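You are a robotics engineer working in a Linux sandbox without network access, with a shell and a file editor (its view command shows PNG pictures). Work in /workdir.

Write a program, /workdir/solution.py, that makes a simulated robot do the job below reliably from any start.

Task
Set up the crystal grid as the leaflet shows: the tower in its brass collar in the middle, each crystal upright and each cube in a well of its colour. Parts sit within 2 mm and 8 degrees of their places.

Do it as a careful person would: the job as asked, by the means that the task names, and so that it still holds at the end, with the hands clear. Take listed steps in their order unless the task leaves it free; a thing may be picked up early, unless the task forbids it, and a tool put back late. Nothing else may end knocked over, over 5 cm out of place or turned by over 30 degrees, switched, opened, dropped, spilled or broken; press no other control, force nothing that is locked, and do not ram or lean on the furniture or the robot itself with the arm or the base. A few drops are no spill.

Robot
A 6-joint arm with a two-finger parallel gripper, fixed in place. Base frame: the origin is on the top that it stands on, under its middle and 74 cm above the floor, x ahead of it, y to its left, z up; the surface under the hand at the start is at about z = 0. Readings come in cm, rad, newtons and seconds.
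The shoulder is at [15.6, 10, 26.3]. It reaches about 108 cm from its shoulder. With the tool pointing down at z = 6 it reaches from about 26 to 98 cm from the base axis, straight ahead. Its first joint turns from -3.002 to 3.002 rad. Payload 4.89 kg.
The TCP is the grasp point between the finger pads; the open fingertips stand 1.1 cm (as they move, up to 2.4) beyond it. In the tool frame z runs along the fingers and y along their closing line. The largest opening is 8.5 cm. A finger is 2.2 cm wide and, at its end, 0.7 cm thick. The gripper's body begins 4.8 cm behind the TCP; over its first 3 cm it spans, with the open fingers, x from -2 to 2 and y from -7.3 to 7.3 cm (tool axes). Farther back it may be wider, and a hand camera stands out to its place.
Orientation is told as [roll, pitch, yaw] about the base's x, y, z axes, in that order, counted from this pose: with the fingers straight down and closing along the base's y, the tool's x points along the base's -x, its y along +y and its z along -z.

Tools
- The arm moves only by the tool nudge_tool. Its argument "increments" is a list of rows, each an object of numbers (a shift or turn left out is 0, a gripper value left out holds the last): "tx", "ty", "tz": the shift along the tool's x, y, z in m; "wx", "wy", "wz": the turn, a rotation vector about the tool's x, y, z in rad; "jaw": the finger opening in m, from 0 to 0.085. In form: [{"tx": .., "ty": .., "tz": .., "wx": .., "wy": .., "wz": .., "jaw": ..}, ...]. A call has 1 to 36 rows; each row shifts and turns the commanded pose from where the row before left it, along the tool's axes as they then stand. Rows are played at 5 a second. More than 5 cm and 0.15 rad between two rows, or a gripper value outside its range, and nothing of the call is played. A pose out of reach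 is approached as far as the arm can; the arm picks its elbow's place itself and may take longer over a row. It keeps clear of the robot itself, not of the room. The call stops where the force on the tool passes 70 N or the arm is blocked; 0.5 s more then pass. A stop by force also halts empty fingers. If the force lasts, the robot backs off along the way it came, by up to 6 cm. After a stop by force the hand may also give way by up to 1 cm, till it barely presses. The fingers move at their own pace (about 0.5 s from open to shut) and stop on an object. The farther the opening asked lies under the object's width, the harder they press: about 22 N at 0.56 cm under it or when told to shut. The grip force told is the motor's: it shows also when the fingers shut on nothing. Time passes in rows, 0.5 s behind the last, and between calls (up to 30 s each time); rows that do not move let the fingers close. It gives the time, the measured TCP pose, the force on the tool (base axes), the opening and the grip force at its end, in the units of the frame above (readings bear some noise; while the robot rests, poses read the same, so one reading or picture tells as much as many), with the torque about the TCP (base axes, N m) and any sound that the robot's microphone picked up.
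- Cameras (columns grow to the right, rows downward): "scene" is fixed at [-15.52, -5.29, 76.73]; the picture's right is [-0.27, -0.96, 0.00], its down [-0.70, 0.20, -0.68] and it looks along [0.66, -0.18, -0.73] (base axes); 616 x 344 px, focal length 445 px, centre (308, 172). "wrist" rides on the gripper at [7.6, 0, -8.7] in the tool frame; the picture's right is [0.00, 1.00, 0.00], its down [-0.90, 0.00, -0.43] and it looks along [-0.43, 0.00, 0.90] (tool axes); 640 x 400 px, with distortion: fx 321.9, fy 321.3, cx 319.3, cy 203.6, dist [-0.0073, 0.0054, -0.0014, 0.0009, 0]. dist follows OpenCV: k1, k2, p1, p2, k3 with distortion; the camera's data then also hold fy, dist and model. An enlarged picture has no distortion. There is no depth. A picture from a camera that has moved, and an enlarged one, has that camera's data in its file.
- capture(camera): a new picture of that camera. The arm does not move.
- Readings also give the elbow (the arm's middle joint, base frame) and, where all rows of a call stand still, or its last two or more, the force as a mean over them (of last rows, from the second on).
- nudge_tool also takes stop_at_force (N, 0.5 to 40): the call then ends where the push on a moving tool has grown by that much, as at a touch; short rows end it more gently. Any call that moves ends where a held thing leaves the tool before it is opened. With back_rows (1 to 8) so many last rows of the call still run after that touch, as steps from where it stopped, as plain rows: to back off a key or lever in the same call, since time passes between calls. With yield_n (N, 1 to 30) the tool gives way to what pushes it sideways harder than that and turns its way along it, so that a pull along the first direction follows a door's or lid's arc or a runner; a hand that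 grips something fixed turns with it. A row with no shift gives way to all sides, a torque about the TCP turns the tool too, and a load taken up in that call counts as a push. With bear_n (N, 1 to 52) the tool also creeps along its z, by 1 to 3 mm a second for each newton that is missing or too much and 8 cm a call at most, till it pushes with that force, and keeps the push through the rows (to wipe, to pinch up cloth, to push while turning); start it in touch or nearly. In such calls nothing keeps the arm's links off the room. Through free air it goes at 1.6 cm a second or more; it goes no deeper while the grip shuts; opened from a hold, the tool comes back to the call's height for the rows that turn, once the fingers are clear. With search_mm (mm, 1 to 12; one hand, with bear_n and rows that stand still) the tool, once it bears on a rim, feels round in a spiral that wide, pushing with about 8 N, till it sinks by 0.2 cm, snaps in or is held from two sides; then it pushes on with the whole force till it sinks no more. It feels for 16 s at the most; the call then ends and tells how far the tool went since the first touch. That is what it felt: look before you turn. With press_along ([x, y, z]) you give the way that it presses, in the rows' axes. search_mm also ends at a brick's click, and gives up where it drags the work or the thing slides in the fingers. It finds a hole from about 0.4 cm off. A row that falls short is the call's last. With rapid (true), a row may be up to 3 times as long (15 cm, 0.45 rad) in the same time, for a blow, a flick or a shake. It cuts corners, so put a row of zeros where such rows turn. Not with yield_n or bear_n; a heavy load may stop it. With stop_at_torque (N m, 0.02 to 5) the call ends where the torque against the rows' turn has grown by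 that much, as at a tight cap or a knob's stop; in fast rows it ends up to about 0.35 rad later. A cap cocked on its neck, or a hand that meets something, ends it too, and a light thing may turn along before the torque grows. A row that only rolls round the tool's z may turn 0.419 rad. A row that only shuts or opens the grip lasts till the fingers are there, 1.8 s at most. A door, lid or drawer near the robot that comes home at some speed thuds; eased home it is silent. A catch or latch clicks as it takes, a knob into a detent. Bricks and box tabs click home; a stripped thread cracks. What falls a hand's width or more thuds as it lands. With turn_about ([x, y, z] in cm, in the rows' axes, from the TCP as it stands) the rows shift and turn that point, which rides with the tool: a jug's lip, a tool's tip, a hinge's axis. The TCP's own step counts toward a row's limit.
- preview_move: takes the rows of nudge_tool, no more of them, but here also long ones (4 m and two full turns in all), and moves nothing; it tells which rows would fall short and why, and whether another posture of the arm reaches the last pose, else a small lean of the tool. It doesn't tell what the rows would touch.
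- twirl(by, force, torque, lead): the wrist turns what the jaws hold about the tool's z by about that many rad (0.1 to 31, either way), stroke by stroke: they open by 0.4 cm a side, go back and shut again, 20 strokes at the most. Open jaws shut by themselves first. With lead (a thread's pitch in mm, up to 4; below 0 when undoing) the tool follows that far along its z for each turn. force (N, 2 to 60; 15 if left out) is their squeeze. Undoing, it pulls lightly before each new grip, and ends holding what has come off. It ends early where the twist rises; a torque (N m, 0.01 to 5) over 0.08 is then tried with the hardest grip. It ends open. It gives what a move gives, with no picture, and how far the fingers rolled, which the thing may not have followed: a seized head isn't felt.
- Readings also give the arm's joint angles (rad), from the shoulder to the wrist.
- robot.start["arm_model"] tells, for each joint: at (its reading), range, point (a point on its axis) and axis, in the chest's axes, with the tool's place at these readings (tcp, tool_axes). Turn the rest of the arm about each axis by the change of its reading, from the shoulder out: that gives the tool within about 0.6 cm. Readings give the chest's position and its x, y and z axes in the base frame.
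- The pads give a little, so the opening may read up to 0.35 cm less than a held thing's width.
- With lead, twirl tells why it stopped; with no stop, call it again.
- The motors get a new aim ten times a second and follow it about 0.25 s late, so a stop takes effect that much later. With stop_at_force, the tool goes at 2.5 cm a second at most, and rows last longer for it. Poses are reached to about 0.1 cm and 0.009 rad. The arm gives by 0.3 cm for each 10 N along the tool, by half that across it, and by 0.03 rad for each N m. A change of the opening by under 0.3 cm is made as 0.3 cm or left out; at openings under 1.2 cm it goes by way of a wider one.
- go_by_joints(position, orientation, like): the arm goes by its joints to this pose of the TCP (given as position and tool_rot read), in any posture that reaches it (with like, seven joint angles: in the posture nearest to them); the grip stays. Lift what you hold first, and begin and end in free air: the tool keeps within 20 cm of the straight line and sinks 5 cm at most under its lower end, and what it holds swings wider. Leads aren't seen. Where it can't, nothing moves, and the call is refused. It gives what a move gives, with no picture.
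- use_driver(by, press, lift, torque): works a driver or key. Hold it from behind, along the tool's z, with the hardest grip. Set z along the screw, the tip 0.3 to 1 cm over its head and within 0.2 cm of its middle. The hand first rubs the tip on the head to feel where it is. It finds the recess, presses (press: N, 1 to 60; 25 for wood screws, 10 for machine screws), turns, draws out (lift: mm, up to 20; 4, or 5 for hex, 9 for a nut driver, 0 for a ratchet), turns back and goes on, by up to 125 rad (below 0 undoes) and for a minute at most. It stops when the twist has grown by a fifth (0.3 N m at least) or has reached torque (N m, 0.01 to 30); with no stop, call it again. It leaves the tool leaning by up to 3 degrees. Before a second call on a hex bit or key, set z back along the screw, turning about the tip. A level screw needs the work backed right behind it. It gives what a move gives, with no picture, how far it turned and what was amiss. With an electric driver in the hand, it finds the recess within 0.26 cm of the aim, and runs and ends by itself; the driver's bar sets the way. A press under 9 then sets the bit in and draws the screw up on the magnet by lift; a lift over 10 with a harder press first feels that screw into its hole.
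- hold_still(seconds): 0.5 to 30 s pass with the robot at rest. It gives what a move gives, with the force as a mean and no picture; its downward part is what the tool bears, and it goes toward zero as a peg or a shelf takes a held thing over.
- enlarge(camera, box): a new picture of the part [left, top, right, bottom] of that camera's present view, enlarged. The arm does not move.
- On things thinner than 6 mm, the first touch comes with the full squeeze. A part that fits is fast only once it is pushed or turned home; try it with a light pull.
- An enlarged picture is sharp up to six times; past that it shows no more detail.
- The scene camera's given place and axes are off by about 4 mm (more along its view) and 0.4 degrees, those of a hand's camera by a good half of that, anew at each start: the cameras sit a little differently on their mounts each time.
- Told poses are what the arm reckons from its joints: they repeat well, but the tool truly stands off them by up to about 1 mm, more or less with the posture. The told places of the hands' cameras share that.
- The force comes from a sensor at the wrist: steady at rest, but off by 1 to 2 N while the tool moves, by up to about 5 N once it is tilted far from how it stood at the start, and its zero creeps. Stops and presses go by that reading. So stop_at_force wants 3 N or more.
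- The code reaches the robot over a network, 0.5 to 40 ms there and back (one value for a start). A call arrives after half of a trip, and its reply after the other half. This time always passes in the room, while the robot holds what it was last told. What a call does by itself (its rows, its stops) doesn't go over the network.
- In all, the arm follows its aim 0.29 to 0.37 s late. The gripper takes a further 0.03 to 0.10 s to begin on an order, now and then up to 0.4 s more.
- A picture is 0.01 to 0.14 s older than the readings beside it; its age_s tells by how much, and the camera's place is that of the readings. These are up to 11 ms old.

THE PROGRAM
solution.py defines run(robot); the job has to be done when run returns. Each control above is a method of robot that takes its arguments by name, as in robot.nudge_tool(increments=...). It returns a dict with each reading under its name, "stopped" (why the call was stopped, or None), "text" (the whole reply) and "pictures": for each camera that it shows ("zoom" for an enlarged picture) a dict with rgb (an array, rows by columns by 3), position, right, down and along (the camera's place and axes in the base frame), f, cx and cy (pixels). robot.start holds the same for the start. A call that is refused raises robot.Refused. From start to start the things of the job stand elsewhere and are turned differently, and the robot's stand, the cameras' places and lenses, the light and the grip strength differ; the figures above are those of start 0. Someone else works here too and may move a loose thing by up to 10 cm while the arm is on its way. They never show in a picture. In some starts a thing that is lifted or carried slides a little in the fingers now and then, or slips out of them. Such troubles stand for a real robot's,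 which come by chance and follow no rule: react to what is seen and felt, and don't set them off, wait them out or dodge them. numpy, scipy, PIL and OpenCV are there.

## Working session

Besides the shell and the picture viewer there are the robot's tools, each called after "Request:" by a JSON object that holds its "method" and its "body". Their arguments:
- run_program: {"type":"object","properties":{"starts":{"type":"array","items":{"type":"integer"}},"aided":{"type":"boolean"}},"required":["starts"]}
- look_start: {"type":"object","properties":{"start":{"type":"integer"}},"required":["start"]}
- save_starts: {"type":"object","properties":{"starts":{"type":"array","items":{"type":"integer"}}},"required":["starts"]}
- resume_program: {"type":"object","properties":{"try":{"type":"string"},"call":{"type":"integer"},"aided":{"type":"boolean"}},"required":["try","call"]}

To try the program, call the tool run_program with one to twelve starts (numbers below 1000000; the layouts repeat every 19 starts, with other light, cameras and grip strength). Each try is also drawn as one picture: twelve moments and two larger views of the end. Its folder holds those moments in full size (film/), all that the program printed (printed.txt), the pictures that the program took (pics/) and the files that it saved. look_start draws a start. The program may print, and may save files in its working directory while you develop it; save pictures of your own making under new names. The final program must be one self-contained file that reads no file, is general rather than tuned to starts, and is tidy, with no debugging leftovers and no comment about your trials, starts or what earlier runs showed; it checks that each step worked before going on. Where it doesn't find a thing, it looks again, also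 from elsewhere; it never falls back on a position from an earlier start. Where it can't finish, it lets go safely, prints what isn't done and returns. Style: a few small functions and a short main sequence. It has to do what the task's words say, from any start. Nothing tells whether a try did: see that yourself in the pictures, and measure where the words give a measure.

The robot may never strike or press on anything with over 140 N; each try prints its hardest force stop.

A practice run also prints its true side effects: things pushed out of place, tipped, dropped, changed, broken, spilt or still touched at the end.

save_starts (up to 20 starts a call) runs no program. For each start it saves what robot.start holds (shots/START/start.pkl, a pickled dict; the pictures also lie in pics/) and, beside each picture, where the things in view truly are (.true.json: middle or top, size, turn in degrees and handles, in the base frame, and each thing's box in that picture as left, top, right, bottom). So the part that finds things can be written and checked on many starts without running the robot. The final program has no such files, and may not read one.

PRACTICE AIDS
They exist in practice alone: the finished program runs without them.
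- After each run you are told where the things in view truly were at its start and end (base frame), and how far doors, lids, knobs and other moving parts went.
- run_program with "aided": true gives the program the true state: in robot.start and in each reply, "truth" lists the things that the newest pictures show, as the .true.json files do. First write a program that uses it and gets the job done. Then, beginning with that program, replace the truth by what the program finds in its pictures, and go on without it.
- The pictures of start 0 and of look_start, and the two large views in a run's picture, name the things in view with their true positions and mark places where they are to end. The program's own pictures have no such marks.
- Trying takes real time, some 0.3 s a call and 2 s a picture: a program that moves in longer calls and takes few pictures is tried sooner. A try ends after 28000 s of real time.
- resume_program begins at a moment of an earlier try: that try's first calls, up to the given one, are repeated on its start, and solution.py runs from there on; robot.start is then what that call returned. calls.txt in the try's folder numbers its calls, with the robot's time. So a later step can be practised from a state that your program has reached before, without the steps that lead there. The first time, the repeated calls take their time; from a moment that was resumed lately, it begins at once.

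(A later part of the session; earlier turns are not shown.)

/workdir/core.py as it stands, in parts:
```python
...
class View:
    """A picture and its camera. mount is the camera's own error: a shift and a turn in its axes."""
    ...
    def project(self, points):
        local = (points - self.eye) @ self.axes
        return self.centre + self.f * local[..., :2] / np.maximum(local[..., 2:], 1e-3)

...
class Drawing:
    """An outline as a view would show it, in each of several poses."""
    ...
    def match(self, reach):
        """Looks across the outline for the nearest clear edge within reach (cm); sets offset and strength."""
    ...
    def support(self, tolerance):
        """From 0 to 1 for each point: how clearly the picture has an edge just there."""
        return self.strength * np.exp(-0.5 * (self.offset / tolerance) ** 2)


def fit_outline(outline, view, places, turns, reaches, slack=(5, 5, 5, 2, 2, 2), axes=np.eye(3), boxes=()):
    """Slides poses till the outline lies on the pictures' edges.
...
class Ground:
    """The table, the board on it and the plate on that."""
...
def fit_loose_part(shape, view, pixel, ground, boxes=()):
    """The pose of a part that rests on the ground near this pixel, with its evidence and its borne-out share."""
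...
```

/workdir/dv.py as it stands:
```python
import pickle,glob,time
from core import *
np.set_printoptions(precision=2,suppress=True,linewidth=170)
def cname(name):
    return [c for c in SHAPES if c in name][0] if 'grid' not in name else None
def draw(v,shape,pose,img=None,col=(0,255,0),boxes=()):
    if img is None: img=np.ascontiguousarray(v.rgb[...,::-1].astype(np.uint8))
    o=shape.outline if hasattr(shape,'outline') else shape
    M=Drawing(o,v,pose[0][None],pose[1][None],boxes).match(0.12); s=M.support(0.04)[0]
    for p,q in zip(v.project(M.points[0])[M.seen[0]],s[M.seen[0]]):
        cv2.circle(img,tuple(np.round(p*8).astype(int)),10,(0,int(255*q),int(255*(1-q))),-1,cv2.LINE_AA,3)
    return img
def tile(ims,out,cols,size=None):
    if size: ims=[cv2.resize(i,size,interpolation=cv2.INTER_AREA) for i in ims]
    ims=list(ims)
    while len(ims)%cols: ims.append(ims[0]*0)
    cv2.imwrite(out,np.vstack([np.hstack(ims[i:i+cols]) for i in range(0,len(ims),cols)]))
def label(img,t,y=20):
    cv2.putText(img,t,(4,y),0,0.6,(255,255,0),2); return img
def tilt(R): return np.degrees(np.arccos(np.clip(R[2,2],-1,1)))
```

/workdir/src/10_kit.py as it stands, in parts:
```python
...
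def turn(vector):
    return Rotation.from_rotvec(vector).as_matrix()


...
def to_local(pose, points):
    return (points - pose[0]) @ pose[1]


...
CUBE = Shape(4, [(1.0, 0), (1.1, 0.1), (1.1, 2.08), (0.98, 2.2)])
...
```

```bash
            cost += sum(6 * np.exp(-np.sum((eye - old) ** 2) / 15 ** 2) for old in job.eyes)
            cost += 20 * behind(job.world.ground.fixtures, eye, point + 9 * np.array([X, -X, Y, -Y, 0 * Z])).mean()
            options.append((cost, eye, tool))
    for _, eye, tool in sorted(options, key=lambda option: option[0])[:12]:
        way = job.world.clearance([tool], 8.5) > 1.5 and job.route(tool, 8.5)
        if way and job.arm.follow(way, opening=8.5):
            job.eyes = job.eyes[-7:] + [eye]
            return True
    return False


def identify(job, view, point, hint, boxes):
    """The part that lies round this point, if an enlarged picture plainly shows one."""
    zoom = job.close_up(view, point, 6.5 if hint == 'white' else 4.5)
    best = None, 3.5
    for shape in sorted((COLLAR, TOWER, CRYSTAL, CUBE), key=lambda shape: shape is not SHAPES[hint]):
        pose, evidence, share = fit_loose_part(shape, zoom, zoom.project(point), job.world.ground, boxes)
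        colour = share > 0.68 and evidence > max(best[1], 12 * shape.round) and colour_of(shape, zoom, pose, job.cast)
        if colour:
            best = Part(colour, pose), evidence
            if colour == hint and share > 0.8:
                break
    return best[0]


def scan(job, anew=None):
    """Updates the loose parts from what the hand's camera shows now; anew is one to measure in any case."""
    world, view = job.world, job.picture()
    plain, odd, tints = foreground(view, world.ground, job.screens(), job.cast)
    doubtful = [anew] if anew in world.parts else []
    for part in world.loose():
        mask = silhouette(view, part.corners()) & plain
        spots = to_world(part.pose, part.shape.skin)
        in_sight = view.shows(spots) & ~behind(job.screens(p for p in world.parts if p is not part), view.eye, spots)
        if part is not anew and in_sight.mean() > 0.85 and mask.sum() > 100 and odd[mask].mean() < 0.25:
            doubtful.append(part)
    world.parts = [part for part in world.parts if part not in doubtful]
    for part in world.parts:
        odd &= ~silhouette(view, part.corners(), 0.4) if view.shows(part.pose[0], -100) else True
    leads = [(part.colour, part.pose[0], part.failures) for part in doubtful]
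    leads += [(colour, view.at_height(pixel, 1.5 + world.ground.height(view.at_height(pixel, 2.0))), 0)
              for colour, pixel in blobs(view, odd, tints)[:24]]
    found, tried = [], []
    for colour, point, failures in leads:
        if behind([part.box() for part in found], view.eye, point[None] + unit(point - view.eye) * 5)[0]:
            continue
        if any(np.linalg.norm(point - other) < 1.2 for other in tried):
            continue
        tried.append(point)
        part = identify(job, view, point, colour, job.screens(found + [p for p in world.parts if p.well]))
        if part:
            world.add(part, found)
            part.failures = max(part.failures, failures)
            found.append(part)
    return found


def search(job, first=None, rounds=1):
    """Looks over the table, from one side after another, till every part is accounted for."""
    board = job.world.ground.board
    ends = sorted([(28, -5), (-28, -5)], key=lambda end: np.linalg.norm(to_world(board, np.r_[end, 0]) - job.arm.aim[0]))
    spots = ends + ends[::-1] + [(0, 0), (0, -24), (28, -26), (42, 8), (0, 4), (-42, 8), (-28, -26)]
    points = ([] if first is None else [first * (1, 1, 0) + Z]) + [to_world(board, np.r_[spot, -1.7]) for spot in spots]
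    for point in points * rounds:
        if not job.world.missing():
            return
        if look_at(job, point, 38):
            scan(job)


def spot_plate(job):
    """The plate's rough pose from the scene camera or, looking round from high up, from the hand's."""
    views = [View(job.robot.start['pictures']['scene']), job.lens]
    for bearing in np.array([-35, 0, 35, -65, 0]) * DEG:
        pose, quality = max((search_plate(view, (45, 0), 75, 0.5) for view in views), key=lambda found: found[1])
        if quality > 0.6:
            return pose
        goal = heading(bearing) * 55 + Z * 45, turn(Z * bearing) @ DOWN
        way = way_over(job.arm.aim, goal, np.zeros((1, 3)), 45, True)
        if job.arm.can_follow(way):
            job.arm.follow(way, opening=8.5)
        views = [View(job.robot.capture(camera='scene')['pictures']['scene']), job.picture()]
    raise Trouble('the plate was not found')


def measure_plate(job):
    """Finds the plate, and from three sides of it how the hand's camera truly sits and tints."""
    job.world = World(spot_plate(job))
    views, poses = [], []
    for k in range(8):
        plate = job.world.ground.plate
        start = np.arctan2(plate[0][1], plate[0][0]) - 0.3
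        yaws = start + (1.6, 0, -1.6)[k % 3] * np.sign(Posture(job.arm.aim).roll * (k == 0) + 1e-9 * 0 + 1) + np.array([0, 0.3, -0.3])
        if look_at(job, plate[0], 29, (0,), yaws):
            view = job.picture()
            pose, share = lock_on_plate(view, search_plate(view, plate[0], 20, 0.3)[0], job.screens())
            if poses and np.linalg.norm(pose[0] - poses[-1][0]) > 1.5 and share > 0.5:
                views, poses = [], []
            if share > 0.5:
                views, poses = views + [view], poses + [pose]
        if len(views) == 3:
            break
    else:
        raise Trouble('the plate could not be measured')
    job.mount, plate = calibrate(views, poses)
    job.world = World(plate)
    bare = np.array([heading(a) * 14.5 for a in np.arange(0, 360, 2) * DEG if abs(np.sin(a)) < 0.8]) - Z * 1.8
    job.cast = np.median(np.vstack([tint(view.colours(to_world(plate, bare))[view.shows(to_world(plate, bare))])
                                    for view in views]), axis=0) - BOARD_TINT
    job.eyes = []


def follow_plate(job, view):
    """Measures the plate again from where the hand is. Tells whether it is still where it was."""
    world = job.world
    old, boxes = world.ground.plate, job.screens(world.parts)
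    pose, share = fit_plate(view, old, boxes, slack=(0.3, 0.3, 0.1, 0.003, 0.003, 0.01))
    if share < 0.5:
        pose, share = lock_on_plate(view, search_plate(view, old[0], 20, 0.3)[0], job.screens())
    if share < 0.5:
        return True
    world.ground.plate = new = pose[0], turn(Z * yaw_of(pose[1]))
    for part in world.parts:
        if part.well:
            part.pose = compose(new, compose(inverse(old), part.pose))
    return np.linalg.norm(new[0] - old[0]) + 10 * angle_between(new[1], old[1]) < 1


def check_seat(job, view, well):
    """Whether the right part sits in a well, by an enlarged picture; None if too little of it is in sight."""
    world, shape = job.world, SHAPES[well.colour]
    part = world.seated_in(well)
    seat = world.seat(well)
    sunk = box((-4, 4), (-4, 4), (-3, -0.03), compose(world.ground.plate, well.pose))
    boxes = job.screens(other for other in world.parts if other is not part) + [sunk]
    if not view.shows(seat[0], 20) or Drawing(shape.outline, view, seat[0][None], seat[1][None], boxes).length.sum() < 7:
        return None
    zoom = job.close_up(view, seat[0], shape.radius + 1)
    starts = [(seat[0] + Z * up, turn(Z * yaw) @ seat[1]) for up in (0, 0.3, 0.6, 0.9) for yaw in (0, -0.12, 0.12)]
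    pose, _, share = best_fit(shape, zoom, starts, (0.3, 0.3, 0.5, 0.1, 0.1, 0.2), boxes=boxes)
    shift, twist = compose(inverse(seat), pose)
    if share < 0.55 or np.hypot(*shift[:2]) > 0.22 or abs(shift[2]) > 0.3 or angle_between(twist, np.eye(3)) > 7 * DEG:
        return False
    if part:
        part.pose = pose
    return True


def look_in_hand(job, view):
    """Measures how the load sits in the fingers. Tells whether the picture bears that out."""
    shape, held = job.load
    tool = job.arm.tool
    place, rotation = compose(tool, held)
    spins = (0, 0.5, -0.5) if shape.sides == 6 and abs(np.sin(3 * np.arccos(np.clip(held[1][1, 0], -1, 1)))) > 0.2 else (0,)
    starts = [(place - Z * slide, turn(tool[1][:, 1] * pitch) @ rotation @ turn(Z * spin))
              for slide in (0, 0.3, -0.3, 0.6, 0.9, 1.3) for pitch in (0, 0.15, -0.15, 0.35, -0.35) for spin in spins]
    boxes = hand_boxes(job.arm.width + 0.1, tool)[:6]
    pose, _, share = best_fit(shape, view, starts, (0.3, 0.1, 0.4, 0.03, 0.15, 0.1), tool[1], boxes)
    if share > 0.5:
        job.load = shape, compose(inverse(tool), pose)
    return share > 0.5


# ---------------------------------------------------------------- handling

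def check_hold(job):
    """Raises Trouble if the fingers no longer hold the load."""
    shape = job.load[0]
    if not shape.width - 0.5 < job.arm.width < 1.2 * shape.width + 0.2:
        raise Trouble('the part is not in the fingers')


def take(job, plan):
    """Goes over the part, measures it again and grips it."""
    arm, world, pick = job.arm, job.world, plan.pick
    old = pick.part
    job.travel(backed(pick.tool(), HOVER), pick.opening)
    near = [part for part in scan(job, old) if part.colour == old.colour and np.linalg.norm(part.pose[0] - old.pose[0]) < 1]
    if not near:
        raise Trouble('the part is not where it was')
    part = near[0]
    facing = min(symmetries(part.shape), key=lambda way: angle_between(part.pose[1] @ way, old.pose[1] @ pick.facing))
    if angle_between(part.pose[1] @ facing, old.pose[1] @ pick.facing) > 0.25:
        raise Trouble('the part lies otherwise than it did')
    pick = Pick(world, part, facing, pick.hold, pick.width)
    if pick.cost == np.inf:
        raise Trouble('there is no room for the fingers')
    part.failures += 1
    tool = pick.tool()
    arm.follow([backed(tool, HOVER - 1), backed(tool, 5)], opening=pick.opening)
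    if not arm.follow([tool], step=0.5, stop_at_force=6):
        raise Trouble('the fingers met something')
    arm.grip(0)
    world.parts.remove(part)
    place, rotation = compose(inverse(arm.tool), (part.pose[0], part.pose[1] @ facing))
    job.load = part.shape, (place * (1, 0, 1), rotation if part.shape.round else inverse(pick.hold)[1])
    check_hold(job)
    return part


def tool_for(job, goal):
    return compose(goal, inverse(job.load[1]))


def let_go(job):
    """Opens the fingers a little and draws them back along their length."""
    arm = job.arm
    arm.grip(min(max(arm.width, job.load[0].width if job.load else 0) + 1.0, 8.5))
    job.load = None
    arm.follow([backed(arm.aim, 6)])


def insert(job, plan):
    """Lowers the load into its well. Tells whether it went in."""
    arm, world, well = job.arm, job.world, plan.well
    spin = world.seat(well)[1].T @ plan.goal[1]
    mouth = COLLAR.height if well.colour == 'white' else well.depth

    def home():
        return tool_for(job, compose(world.seat(well), (np.zeros(3), spin)))

    for _ in range(3):
        job.travel(raised(home(), mouth + 7))
        check_hold(job)
        view = job.picture()
        look_in_hand(job, view)
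        if follow_plate(job, view):
            break
    nudge = np.zeros(3)
    for attempt in range(4):
        if world.clearance([home()], arm.width) < -0.1:
            return False
        arm.follow([(home()[0] + Z * max(arm.aim[0][2] - home()[0][2], mouth + 1), home()[1]), raised(home(), mouth + 1)])
        check_hold(job)
        view = job.picture()
        look_in_hand(job, view)
        follow_plate(job, view)
        tool = home()[0] + nudge, home()[1]
        arm.follow([raised(tool, mouth + 0.5)])
        before = arm.force
        arm.follow([raised(tool, -0.1)], step=0.15, stop_at_force=8 + 3 * attempt)
        check_hold(job)
        if arm.tool[0][2] - tool[0][2] < mouth - 0.45:
            return True
        push = (arm.force - before) * (1, 1, 0)
        nudge = nudge + 0.1 * unit(push if np.linalg.norm(push) > 1.5 else heading(2.1 * attempt))
        arm.follow([raised(arm.aim, 1)])
    return False


def set_down(job, goal):
    """Lowers the load on a free spot till it touches."""
    job.travel(raised(tool_for(job, goal), 4))
    check_hold(job)
    look_in_hand(job, job.picture())
    shape, held = job.load
    rotation = job.arm.aim[1] @ held[1]
    goal = goal[0], levelled(shape, rotation[None])[0][0]
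    tool = tool_for(job, goal)
    job.arm.follow([raised(tool, 3), raised(tool, 0.8)])
    job.arm.follow([raised(tool, -0.3)], step=0.12, stop_at_force=3.5)
    return compose(job.arm.tool, held)


def put_aside(job, part):
    """Sets the load down on a free spot, the way it is held."""
    rotation = job.arm.tool[1] @ job.load[1][1]
    part.pose = compose(job.arm.tool, job.load[1])
    for spot in free_spots(job.world, part):
        goal = goals_on(spot, part.shape, rotation)[0]
        if job.route(raised(tool_for(job, goal), 4)):
            return set_down(job, goal)
    raise Trouble('there is no free spot')


def carry_out(job, plan):
    """Takes a part, puts it in its well or on its spot, and looks at the result."""
    part = take(job, plan)
    if plan.well and insert(job, plan):
        part.pose, part.well = job.world.seat(plan.well), plan.well
    else:
        part.pose = put_aside(job, part) if plan.well else set_down(job, plan.goal)
    let_go(job)
    job.world.parts.append(part)
    job.arm.follow([backed(job.arm.aim, HOVER - 6)])
    if not part.well:
        scan(job, part)
    elif check_seat(job, job.picture(), part.well) is False:
        inspect(job, [part.well])


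def inspect(job, wells):
    """Looks at filled wells from up to three sides; a part that is not seen to sit in its well counts as lost."""
    world = job.world
    doubtful = [well for well in wells if world.seated_in(well)]
    for _ in range(3):
        if doubtful and look_at(job, world.ground.plate[0], 30):
            view = job.picture()
            follow_plate(job, view)
            doubtful = [well for well in doubtful if not check_seat(job, view, well)]
    world.parts = [part for part in world.parts if part.well not in doubtful]


def recover(job, trouble):
    """After a step that failed: frees the hand and finds what was lost."""
    arm = job.arm
    where = arm.tool[0]
    if job.load and arm.width > 1.5:
        arm.follow([raised(arm.aim, 1 - arm.aim[0][2])], step=0.3, stop_at_force=4)
    if job.load or arm.opening == 0:
        let_go(job)
    arm.follow([backed(arm.aim, 3)] if arm.aim[0][2] < 10 else [])
    search(job, where)


def fill(job, wells):
    """Fills the wells of one step of the leaflet."""
    world = job.world
    for _ in range(8 + 3 * len(wells)):
        empty = [well for well in wells if not world.seated_in(well)]
        if not empty:
            return
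        search(job)
        plans = plans_for(world, world.loose([well.colour for well in empty]), empty, job.arm.aim)
        plan = next((plan for plan in plans if feasible(job, plan)), None)
        if plan is None:
            return
        try:
            carry_out(job, plan)
        except Trouble as trouble:
            recover(job, trouble)


def feasible(job, plan):
    """Whether there is a way for the whole plan, and the arm can follow it."""
    world, pick = job.world, plan.pick
    tool, place = pick.tool(), compose(plan.goal, pick.hold)
    there = next(routes(world, job.arm.aim, backed(tool, HOVER), max(pick.opening, job.arm.width)), None)
    parts, world.parts = world.parts, [part for part in world.parts if part is not pick.part]
    onward = next(routes(world, tool, raised(place, 8), pick.width, (pick.part.shape, inverse(pick.hold))), None)
    world.parts = parts
    if there is None or onward is None:
        return False
    return job.arm.can_follow(there[::-4][::-1] + [tool] + onward[::-4][::-1] + [place, backed(place, HOVER)])


def run(robot):
    job = Job(robot)
    try:
        measure_plate(job)
    except Trouble as trouble:
        print(f'Nothing is done: {trouble}.')
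        return
    for _ in range(3):
        for step in WELLS[:1], WELLS[1:2], WELLS[2:8], WELLS[8:]:
            fill(job, step)
        inspect(job, WELLS)
        empty = [well.colour for well in WELLS if not job.world.seated_in(well)]
        if not empty:
            return
    print('Not in their wells:', ', '.join(empty))
E
cat > src/90_dev.py <<'E'


# ---- dev logging
import time as _t, pickle as _p, functools as _f, traceback as _tb
np.set_printoptions(precision=2, suppress=True, linewidth=200)
_S = dict(clock=0, log=[], pics=[], t0=_t.time())
def _log(*a):
    _S['log'].append('%6.1f ' % _S['clock'] + ' '.join(str(x) for x in a))
def _ps(p):
    return '%s y%.0f t%.0f' % (p[0].round(2), yaw_of(p[1]) / DEG, np.arccos(np.clip(abs(p[1][2, 2]), 0, 1)) / DEG)
def _wrap(name, after=None, before=None, owner=None):
    fn = getattr(owner, name) if owner else globals()[name]
    @_f.wraps(fn)
    def w(*a, **k):
        b = before(*a, **k) if before else None
        r = fn(*a, **k)
        if after: after(r, b, *a, **k)
        return r
    setattr(owner, name, w) if owner else globals().__setitem__(name, w)
def _read(r, b, arm, reply):
    _S['clock'] = reply['clock']; _S['reply'] = reply
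    if reply.get('stopped'): _log('   STOP', reply['stopped'][:110], arm.tool[0], 'F', arm.force, 'w', arm.width)
_wrap('read', _read, owner=Arm)
def _follow(r, b, arm, poses, step=4.9, opening=None, **g):
    if g or not r: _log('   follow', r, g, 'err', arm.tool[0] - poses[-1][0], 'F', arm.force - b, 'w', arm.width)
_wrap('follow', _follow, lambda arm, *a, **k: arm.force, owner=Arm)
_wrap('can_follow', lambda r, b, arm, poses: r or _log('   preview no', poses[-1][0]), owner=Arm)
def _pic(r, b, job, corners=None):
    _S['view'] = r
    _S['pics'].append(dict(clock=_S['clock'], jpg=cv2.imencode('.jpg', r.rgb[..., ::-1].astype(np.uint8), [1, 95])[1], told=r.told, f=r.f, centre=r.centre, mount=job.mount, tool=job.arm.tool, width=job.arm.width, load=job.load and (job.load[0].height, job.load[1]), cast=job.cast,
        plate=job.world and job.world.ground.plate, board=job.world and job.world.ground.board, parts=job.world and [(p.colour, p.pose, p.well and WELLS.index(p.well)) for p in job.world.parts]))
def _n(): return '#%d' % (len(_S['pics']) - 1)
_wrap('picture', _pic, owner=Job)
def _bf(r, b, *a, **k): _S['fit'] = r
_wrap('best_fit', _bf)
_wrap('fit_loose_part', lambda r, b, sh, *a: _S.setdefault('fits', []).append('%.1f:%.0f/%.2f' % (sh.height, r[1], r[2])))
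_wrap('identify', lambda r, b, job, view, point, hint, boxes: _log('   id', _n(), hint, point.round(1), '->', r and r.colour, r and _ps(r.pose), *_S.pop('fits')))
_wrap('scan', lambda r, b, job, anew=None: _log('  scan', b, 'missing', job.world.missing() or ''), lambda *a: '#%d' % len(_S['pics']))
_wrap('look_at', lambda r, b, job, point, *a: _log('  look_at', point.round(), r, _ps(job.arm.tool)))
_wrap('measure_plate', lambda r, b, job: _log('plate', _ps(job.world.ground.plate), 'mount', job.mount[:3], job.mount[3:] * 100, 'cast', job.cast))
_wrap('fit_plate', lambda r, b, *a, **k: _S.__setitem__('ps', r[1]))
_wrap('follow_plate', lambda r, b, job, view: _log('   plate', _n(), r, job.world.ground.plate[0] - b[0], '%.3f sh %.2f' % (angle_between(b[1], job.world.ground.plate[1]), _S['ps'])), lambda job, view: job.world.ground.plate)
_wrap('look_in_hand', lambda r, b, job, view: _log('   hand', _n(), r, job.load[1][0] - b[0], Rotation.from_matrix(job.load[1][1] @ b[1].T).as_rotvec() / DEG, 'ev %.1f sh %.2f' % _S['fit'][1:], 'w', job.arm.width), lambda job, view: job.load[1])
def _cs(r, b, job, view, well):
    d = compose(inverse(b), _S['fit'][0]) if r is not None else None
    _log('   seat', _n(), well.colour, r, *([] if r is None else [d[0], Rotation.from_matrix(d[1]).as_rotvec() / DEG, 'ev %.1f sh %.2f' % _S['fit'][1:]]))
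_wrap('check_seat', _cs, lambda job, view, well: job.world.seat(well))
_wrap('carry_out', None, lambda job, plan: _log('PLAN', plan.pick.part.colour, _ps(plan.pick.part.pose), 'well' if plan.well else 'SPOT', plan.goal[0].round(1), 'cost %.1f/%.1f' % (plan.cost, plan.pick.cost), 'pick', _ps(plan.pick.tool()), 'place', _ps(compose(plan.goal, plan.pick.hold)), 'open', plan.pick.opening))
_wrap('take', lambda r, b, job, plan: _log('  took', r.colour, 'w', job.arm.width))
_wrap('insert', lambda r, b, job, plan: _log('  insert', r))
_wrap('recover', None, lambda job, t: _log('TROUBLE', t))
_run = run
def run(robot):
    try:
        _run(robot)
    except BaseException:
        _log(_tb.format_exc()); print(_tb.format_exc()[-600:])
    finally:
        open('log.txt', 'w').write('\n'.join(_S['log']) + '\n'); _p.dump(_S['pics'], open('pics.pkl', 'wb'))
        print('sim %.0f real %.0f cpu %.0f pics %d troubles %d spots %d' % (_S['clock'], _t.time() - _S['t0'], _t.process_time(), len(_S['pics']), sum('TROUBLE' in l for l in _S['log']), sum('SPOT' in l for l in _S['log'])))
E
python3 - <<'E'
s=open('/workdir/src/80_job.py').read()
s=s.replace("yaws = start + (1.6, 0, -1.6)[k % 3] * np.sign(Posture(job.arm.aim).roll * (k == 0) + 1e-9 * 0 + 1) + np.array([0, 0.3, -0.3])","yaws = start + (1.6, 0, -1.6)[k % 3] + np.array([0, 0.3, -0.3])")
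open('/workdir/src/80_job.py','w').write(s)
E
cat > build.sh <<'E'
cat src/[1-8]*.py > core.py; cat core.py src/90_dev.py > solution.py
E
sh build.sh
cat > t_plan.py <<'E'
from dv import *
import sys
POS=pickle.load(open('poses.pkl','rb')); C=pickle.load(open('calib.pkl','rb'))
class FA:
    width=8.5
    def can_follow(s,p): return True
class J: pass
for f,(m,P) in C.items():
    L=pickle.load(open(f,'rb')); W=World(P)
    for e in L:
        if e['tag']=='near':
            t=e['target']; c=cname(t['name']); v=View(e['pic'],m); W.add(Part(c,fit_loose_part(SHAPES[c],v,v.project(np.array(t['centre'])),W.ground)[0]))
    j=J(); j.world=W; j.arm=FA(); j.arm.aim=(P[0]+Z*20,DOWN); out=[]; t0=time.time()
    for step in WELLS[:1], WELLS[1:2], WELLS[2:8], WELLS[8:]:
        for _ in range(12):
            empty=[w for w in step if not W.seated_in(w)]
            if not empty: break
            pl=next((p for p in plans_for(W,W.loose([w.colour for w in empty]),empty,j.arm.aim) if feasible(j,p)),None)
            if pl is None: out.append('NOPLAN '+str([w.colour for w in empty])); break
            pt=pl.pick.part; place=compose(pl.goal,pl.pick.hold); ti=180-tilt(pl.pick.tool()[1])
            if pl.cost>2.5 or not pl.well: out.append('%s%s %.1f t%.0f/%.0f'%(pt.colour,'' if pl.well else ' SPOT',pl.cost,ti,180-tilt(place[1])))
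            pt.pose=pl.goal; pt.well=pl.well; j.arm.aim=backed(place,HOVER); j.arm.width=pt.shape.width+1
    print(f[9:-8],'%.0fs'%(time.time()-t0),out)
E
python3 t_plan.py
```

```text
start11 2s ['purple SPOT 5.4 t35/55', 'green 2.8 t11/24', "NOPLAN ['red']"]
start2 3s ['white SPOT -0.9 t0/0', 'white SPOT 4.3 t45/45', 'red SPOT 2.4 t20/20', 'red SPOT -1.6 t0/0', 'red SPOT -1.7 t0/0', 'red SPOT -1.7 t0/0', 'red SPOT -1.7 t0/0', 'red SPOT -1.7 t0/0', 'red SPOT -1.7 t0/0']
start6 3s ['purple 2.7 t12/12', 'pink 2.6 t12/12', 'teal 2.6 t24/24', 'orange SPOT -1.5 t0/0', 'orange SPOT -1.8 t0/0', 'orange SPOT -1.7 t0/0', 'orange SPOT -1.8 t0/0', 'orange SPOT -1.7 t0/0', 'orange SPOT -1.8 t0/0', 'orange SPOT -1.7 t0/0', 'orange SPOT -1.8 t0/0', 'orange SPOT -1.7 t0/0']
start0 1s []
start1 2s ['pink SPOT -0.9 t0/0', 'pink SPOT -1.3 t0/0', 'pink SPOT -1.4 t0/0', 'pink SPOT -1.4 t0/0', 'pink SPOT -1.4 t0/0', 'pink SPOT -1.4 t0/0', 'pink SPOT -1.4 t0/0']
start10 2s ['pink SPOT 5.3 t45/45']
start12 1s ['blue SPOT 2.6 t23/35']
start14 2s ['purple SPOT -0.4 t0/0', 'purple SPOT 5.2 t45/45']
start17 2s ['red SPOT -1.4 t0/0', 'red SPOT -1.7 t0/0', 'red SPOT -1.8 t0/0', 'red SPOT -1.7 t0/0', 'red SPOT -1.8 t0/0', 'red SPOT -1.7 t0/0', 'red SPOT -1.8 t0/0', 'red SPOT -1.7 t0/0']
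start4 1s []
start5 3s ['purple SPOT 5.2 t45/45', 'pink SPOT 1.2 t20/20', 'pink SPOT -1.4 t0/0', 'pink SPOT -1.4 t0/0', 'pink SPOT -1.4 t0/0', 'pink SPOT -1.4 t0/0', 'pink SPOT -1.4 t0/0', 'teal 3.4 t20/35']
start8 1s ['purple SPOT 5.2 t45/45']
```

```bash
cd /workdir; cat > t_flip.py <<'E'
from dv import *
C=pickle.load(open('calib.pkl','rb')); R={'near':[],'far':[]}
for f,(m,P) in C.items():
    L=pickle.load(open(f,'rb')); G=Ground(P)
    for e in L:
        if e['tag'] not in('near','far') or 'cube' not in e['target']['name']: continue
        t=e['target']; v=View(e['pic'],m)
        p,ev,sh=fit_loose_part(CUBE,v,v.project(np.array(t['centre'])),G)
        Rr=p[1]
        if t['tilt']<60:
            if Rr[2,2]<0: Rr=Rr@turn(X*np.pi)
        else:
            loc=to_local(P,p[0]); out=P[1]@(X*np.sign(loc[0]) if abs(loc[0])-36>abs(loc[1])-13 else Y*np.sign(loc[1]))
            if Rr[:,2]@out<0: Rr=Rr@turn(X*np.pi)
        ts=np.array([Rr,Rr@turn(X*np.pi)]); ps=np.array([p[0],p[0]])
        ps,ts=fit_outline(CUBE.outline,v,ps,ts,(0.08,0.07,0.06,0.06,0.06),(1,1,1,.1,.1,.1))
        D=Drawing(CUBE.outline,v,ps,ts).match(0.07); sc=[(D.support(tol)*D.length).sum(1)@[1,-1] for tol in(0.007,0.01,0.015)]
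        R[e['tag']].append(sc)
        if t['tilt']>0 or sc[1]<0.3: print(f[9:-8],e['tag'],t['name'],t['tilt'],np.array(sc),(Rr[:,2]@out).round(2) if t['tilt']>60 else '')
for k,r in R.items(): print(k,np.mean(r,0),np.std(r,0),(np.array(r)<0).sum(0),len(r))
E
python3 t_flip.py
```

```text
start11 far green stone cube 28 [4.28 3.37 1.99] 
start11 near green stone cube 28 [7.21 5.34 2.95] 
start11 far red stone cube 90 [-1.51 -1.22 -0.69] 0.89
start11 near red stone cube 90 [ 0.14  0.01 -0.09] 0.89
start2 far red stone cube 90 [0.27 0.2  0.06] 0.98
start2 near red stone cube 90 [-1.3  -0.92 -0.58] 0.98
start6 far yellow stone cube 90 [-1.62 -1.11 -0.48] 0.96
start6 far orange stone cube 90 [-3.1  -2.75 -2.07] 0.99
start6 near yellow stone cube 90 [0.47 0.41 0.25] 0.96
start6 near orange stone cube 90 [-2.89 -1.63 -0.48] 0.99
start6 far blue stone cube 90 [-4.35 -3.4  -2.26] 0.88
start6 near blue stone cube 90 [-3.91 -3.1  -2.03] 0.88
start0 far orange stone cube 30 [1.44 1.23 0.85] 
start0 near orange stone cube 30 [2.45 2.1  1.42] 
start12 far blue stone cube 24 [6.68 4.97 2.98] 
start12 near blue stone cube 24 [8.5  5.95 3.36] 
start17 far green stone cube 90 [-3.24 -2.73 -1.98] 0.94
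start17 near green stone cube 90 [-3.56 -3.39 -2.45] 0.94
start17 far red stone cube 90 [-1.15 -1.   -0.7 ] 0.87
start17 near red stone cube 90 [-3.01 -2.63 -1.99] 0.87
start5 far teal stone cube 45 [3.   2.58 1.78] 
start5 near teal stone cube 45 [3.56 2.96 1.96] 
near [5.59 4.09 2.38] [3.08 2.27 1.39] [5 5 6] 72
far [5.2  3.71 2.08] [3.12 2.29 1.37] [6 6 6] 72
```

```bash
cd /workdir; cat > v3.py <<'E'
from dv import *
C=pickle.load(open('calib.pkl','rb')); ims=[]
for f,(m,P) in C.items():
    L=pickle.load(open(f,'rb')); G=Ground(P)
    for e in L:
        if e['tag'] not in('near',) or 'cube' not in e['target']['name'] or e['target']['tilt']<60: continue
        t=e['target']; v=View(e['pic'],m); p,ev,sh=fit_loose_part(CUBE,v,v.project(np.array(t['centre'])),G)
        u=v.project(p[0]).astype(int); im=v.rgb[u[1]-110:u[1]+110,u[0]-110:u[0]+110,::-1]; im=np.clip(im*200/np.percentile(im,99.5),0,255).astype(np.uint8)
        im=cv2.resize(im,None,fx=2,fy=2,interpolation=cv2.INTER_CUBIC)
        q=(v.project(p[0]+p[1][:,2]*1.7)-u+110)*2; cv2.circle(im,q.astype(int),5,(255,255,0),-1); ims.append(label(im,f[9:-8]))
tile(ims,'view/a.png',4)
E
python3 v3.py
```

```text
(no output)
```

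View /workdir/view/a.png

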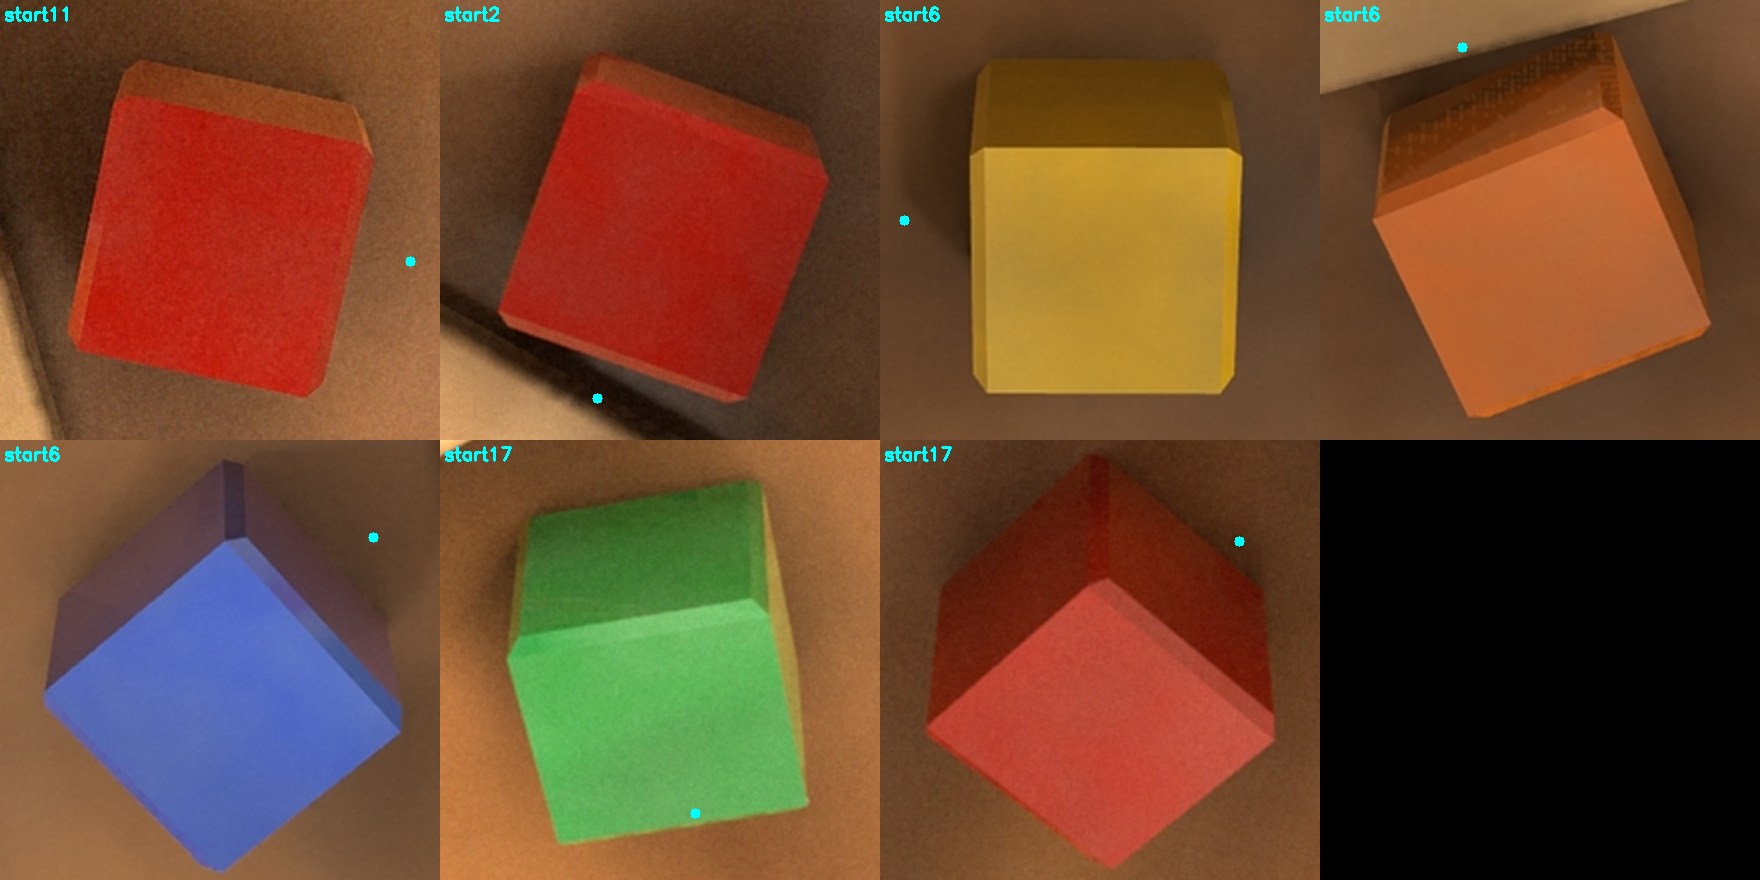

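```bash
cd /workdir && ls && wc -l src/*.py && cat build.sh && cat src/10_kit.py src/15_hand.py
```

```text
base_dev.py
build.sh
calib.pkl
collect1.py
core.py
dv.py
meas1.py
mont.py
ov_stand.py
pics
poses.pkl
runs
shots
solution.py
src
start0
t_col.py
t_det.py
t_dims.py
t_fit.py
t_flip.py
t_mount.py
t_plan.py
t_plate.py
t_prof.py
t_ring.py
tab.py
v1.py
v2.py
v3.py
view
  136 src/10_kit.py
   68 src/15_hand.py
  130 src/20_view.py
   82 src/30_plate.py
  245 src/40_parts.py
  130 src/50_world.py
   69 src/60_arm.py
  175 src/70_plan.py
  414 src/80_job.py
   60 src/90_dev.py
 1509 total
cat src/[1-8]*.py > core.py; cat core.py src/90_dev.py > solution.py
"""Sets up the crystal grid: collar and tower, then the crystals, then the cubes.

Lengths are in cm. A pose is a pair (position, rotation matrix).
"""
import itertools

import cv2
import numpy as np
from scipy.optimize import least_squares
from scipy.spatial import cKDTree
from scipy.spatial.transform import Rotation

X, Y, Z = np.eye(3)
DEG = np.pi / 180


def turn(vector):
    return Rotation.from_rotvec(vector).as_matrix()


def angle_between(a, b):
    return Rotation.from_matrix(a.T @ b).magnitude()


def unit(v):
    return v / (np.linalg.norm(v, axis=-1, keepdims=True) + 1e-9)


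def heading(angle):
    return np.array([np.cos(angle), np.sin(angle), 0.0])


def compose(a, b):
    return a[0] + a[1] @ b[0], a[1] @ b[1]


def inverse(pose):
    return -pose[1].T @ pose[0], pose[1].T


def to_world(pose, points):
    return pose[0] + points @ pose[1].T


def to_local(pose, points):
    return (points - pose[0]) @ pose[1]


# ---------------------------------------------------------------- the kit

def polygon(sides, apothem, z):
    """Corners of a regular polygon that has a flat facing +x."""
    angles = (np.arange(sides) - 0.5) * 2 * np.pi / sides
    return np.array([heading(a) * apothem / np.cos(np.pi / sides) + z * Z for a in angles])


def prism_edges(sides, profile, rounded=False, inward=False):
    """Edges (start, end, face normal, face normal, is sharp) of a profile [(apothem, z), ...] swept round z."""
    rings = [polygon(sides, *level) for level in profile]
    sign = -1 if inward else 1
    slopes = [(0, -1), *[(sign * (b[1] - a[1]), sign * (a[0] - b[0])) for a, b in zip(profile, profile[1:])], (0, 1)]
    normal = [[unit(heading(k * 2 * np.pi / sides) * out + Z * up) for k in range(sides)] for out, up in slopes]
    edges = []
    for i, k in itertools.product(range(len(rings)), range(sides)):
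        edges.append((rings[i][k], rings[i][(k + 1) % sides], normal[i][k], normal[i + 1][k], True))
        if i:
            edges.append((rings[i - 1][k], rings[i][k], normal[i][k], normal[i][k - 1], not rounded))
    return edges


class Outline:
    """Points spread along a thing's edges, to be matched with a picture."""

    def __init__(self, edges, spacing):
        rows = []
        for a, b, left, right, sharp in edges:
            length = np.linalg.norm(b - a)
            count = round(length / spacing + 0.2)
            rows += [(a + (b - a) * (i + 0.5) / count, unit(b - a), left, right, sharp, length / count)
                     for i in range(count)]
        self.points, self.along, self.left, self.right, self.sharp, self.length = map(np.array, zip(*rows))


class Shape:
    """A turned or faceted solid. Its frame lies in the middle of its height, z up, with a flat facing +x."""

    def __init__(self, sides, profile, hole=None):
        self.height = profile[-1][1]
        self.width = 2 * max(apothem for apothem, _ in profile)
        self.profile = [(apothem, z - self.height / 2) for apothem, z in profile]
        self.sides, self.round = (6 if hole else sides), bool(hole)
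        edges = prism_edges(sides, self.profile, rounded=self.round)
        if hole:
            edges += prism_edges(6, [(apothem, z - self.height / 2) for apothem, z in hole], inward=True)
        self.outline = Outline(edges, spacing=self.width / 8)
        self.corners = np.vstack([polygon(sides, *level) for level in self.profile])
        self.radius = np.linalg.norm(self.corners, axis=1).max()
        self.half = np.array([self.width, self.width, self.height]) / 2
        apothems, heights = np.transpose(self.profile)
        levels = np.linspace(heights[0], heights[-1], round(self.height / 0.55) + 1)
        rims = [polygon(min(sides, 12), np.interp(z, heights, apothems), z) for z in levels]
        self.skin = np.vstack(rims + [(rim + np.roll(rim, 1, 0)) / 2 for rim in rims] + [levels[[0, -1], None] * Z])


COLLAR = Shape(32, [(2.41, 0), (2.49, 0.08), (2.49, 1.55), (2.44, 1.6)], hole=[(1.64, 0), (1.64, 1.48), (1.76, 1.6)])
TOWER = Shape(6, [(1.45, 0), (1.6, 0.16), (1.6, 6.26), (0.11, 8.4)])
CRYSTAL = Shape(6, [(0.9, 0), (1.0, 0.1), (1.0, 3.6), (0.07, 4.9)])
CUBE = Shape(4, [(1.0, 0), (1.1, 0.1), (1.1, 2.08), (0.98, 2.2)])
CUBE_COLOURS = ('red', 'orange', 'yellow', 'green', 'teal', 'blue')
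SHAPES = {'brass': COLLAR, 'white': TOWER, 'purple': CRYSTAL, 'pink': CRYSTAL, **dict.fromkeys(CUBE_COLOURS, CUBE)}

# The plate's frame lies in the middle of its top, with +y toward the leaflet.
PLATE_TOP, PLATE_RADIUS, BOARD_TOP, BOARD_HALF = 2.7, 12.4, 0.9, np.array([36.0, 13.0])


class Well:
    def __init__(self, colour, radius, bearing, depth, ring=None):
        self.colour, self.depth, self.ring = colour, depth, ring
        self.pose = heading(bearing) * radius, turn(Z * bearing)


WELLS = [Well('brass', 0, 0, 0.8, (32, 2.68, 3.153)), Well('white', 0, 0, 0.8)]
WELLS += [Well(('purple', 'pink')[k % 2], 6.0, k * 60 * DEG, 1.0, (6, 1.175, 1.64)) for k in range(6)]
WELLS += [Well(colour, 9.9, (30 + k * 60) * DEG, 0.8, (4, 1.277, 1.743)) for k, colour in enumerate(CUBE_COLOURS)]
STOCK = {colour: sum(well.colour == colour for well in WELLS) for colour in SHAPES}
RINGED = [well for well in WELLS if well.ring]


def ring(well, share):
    """Corners of a line in a well's coloured ring: share 0 is its inner border, 1 its outer."""
    sides, inner, outer = well.ring
    return to_world(well.pose, polygon(sides, inner + share * (outer - inner), 0))


RINGS = Outline([(a, b, Z, Z, True) for well in RINGED for share in (0, 1)
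                 for a, b in zip(ring(well, share), np.roll(ring(well, share), 1, axis=0))], spacing=0.5)


# ---------------------------------------------------------------- the robot's build

DOWN = np.diag([-1.0, 1.0, -1.0])
SHOULDER = np.array([6.0, 0.0, 26.3])
CAMERA, CAMERA_AXIS = np.array([7.6, 0.0, -8.7]), unit(np.array([-0.43, 0.0, 0.9]))


def box(x, y, z, frame=(np.zeros(3), np.eye(3))):
    """A box (pose, half sizes) from its extents in a frame."""
    low, high = np.sort([x, y, z], axis=1).T
    return (to_world(frame, (low + high) / 2), frame[1]), (high - low) / 2


def gap_to_boxes(boxes, points):
    """How far each point stays from the nearest box; below zero inside one."""
    gap = np.full(points.shape[:-1], np.inf)
    for pose, half in boxes:
        outside = np.abs(to_local(pose, points)) - half
        gap = np.minimum(gap, np.linalg.norm(np.maximum(outside, 0), axis=-1) + np.minimum(outside.max(-1), 0))
    return gap


STAND = [box((-11, 15), (-22, 13), (6.5, 10)), box((-9, 0), (-19.5, -10.5), (10, 120)), box((-3, 15), (-9, 9), (10, 34))]


def fingertip(opening):
    """How far the fingertips stand beyond the TCP."""
    return -3.3 + np.sqrt(5.7 ** 2 - (opening / 2 - 0.6) ** 2)


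def hand_boxes(opening, tool=(np.zeros(3), np.eye(3))):
    """The fingers, then the gripper's body and the camera."""
    inner, tip = opening / 2, fingertip(opening)
    finger = [(1.1, 0.7, tip - 3.75, tip), (0.9, 1.35, tip - 3.75, tip - 0.65), (1.4, 1.6, tip - 5, tip - 3.5),
              (1.8, 3.2, tip - 6.2, tip - 4.1), (1.8, 4.3, -7, -4.8)]
    boxes = [box((-x, x), (side * inner, side * (inner + y)), z, tool) for x, y, *z in finger for side in (1, -1)]
    return boxes + [box((-2, 2), (-6, 6), (-9.2, -4.8), tool), box((-3.8, 3.8), (-3.8, 3.8), (-18, -8.3), tool),
                    box((-5.4, -3), (-2, 2), (-12, -7.6), tool), box((3.7, 9.7), (-1.3, 1.3), (-12, -8), tool)]


def hand_points(opening):
    """Points on the corners and edges of the hand, in the tool frame."""
    spots = np.array([s for s in itertools.product((-1, 0, 1), repeat=3) if np.count_nonzero(s) > 1])
    return np.vstack([pose[0] + spots * half for pose, half in hand_boxes(opening)])


class Posture:
    """The arm, elbow up, for a tool pose."""

    def __init__(self, tool):
        wrist = tool[0] - 24.2 * tool[1][:, 2]
        x, y, _ = wrist - SHOULDER
        self.pan = np.arctan2(y, x) - np.arcsin(min(13.4 / np.hypot(x, y), 1))
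        ahead, side = heading(self.pan), heading(self.pan + np.pi / 2)
        link = unit(np.cross(tool[1][:, 2], side))
        self.roll = np.arctan2(link @ tool[1][:, 1], -link @ tool[1][:, 0])
        joint = wrist - 10 * link
        out, up = (joint - SHOULDER) @ ahead, joint[2] - SHOULDER[2]
        self.span = np.hypot(out, up)
        lift = np.arctan2(up, out) + np.arccos(np.clip((self.span ** 2 + 42.5 ** 2 - 39.2 ** 2) / (85 * self.span), -1, 1))
        elbow = SHOULDER + 42.5 * (np.cos(lift) * ahead + np.sin(lift) * Z)
        forearm_end = joint - 13.4 * side
        self.joints = np.array([wrist, joint, forearm_end, (2 * forearm_end + elbow) / 3])

    def possible(self, spare=0.0):
        return 16 + spare < self.span < 81 - spare and -1.87 < self.pan < 1.6 and abs(self.roll) < 2.9 - 0.05 * spare
```

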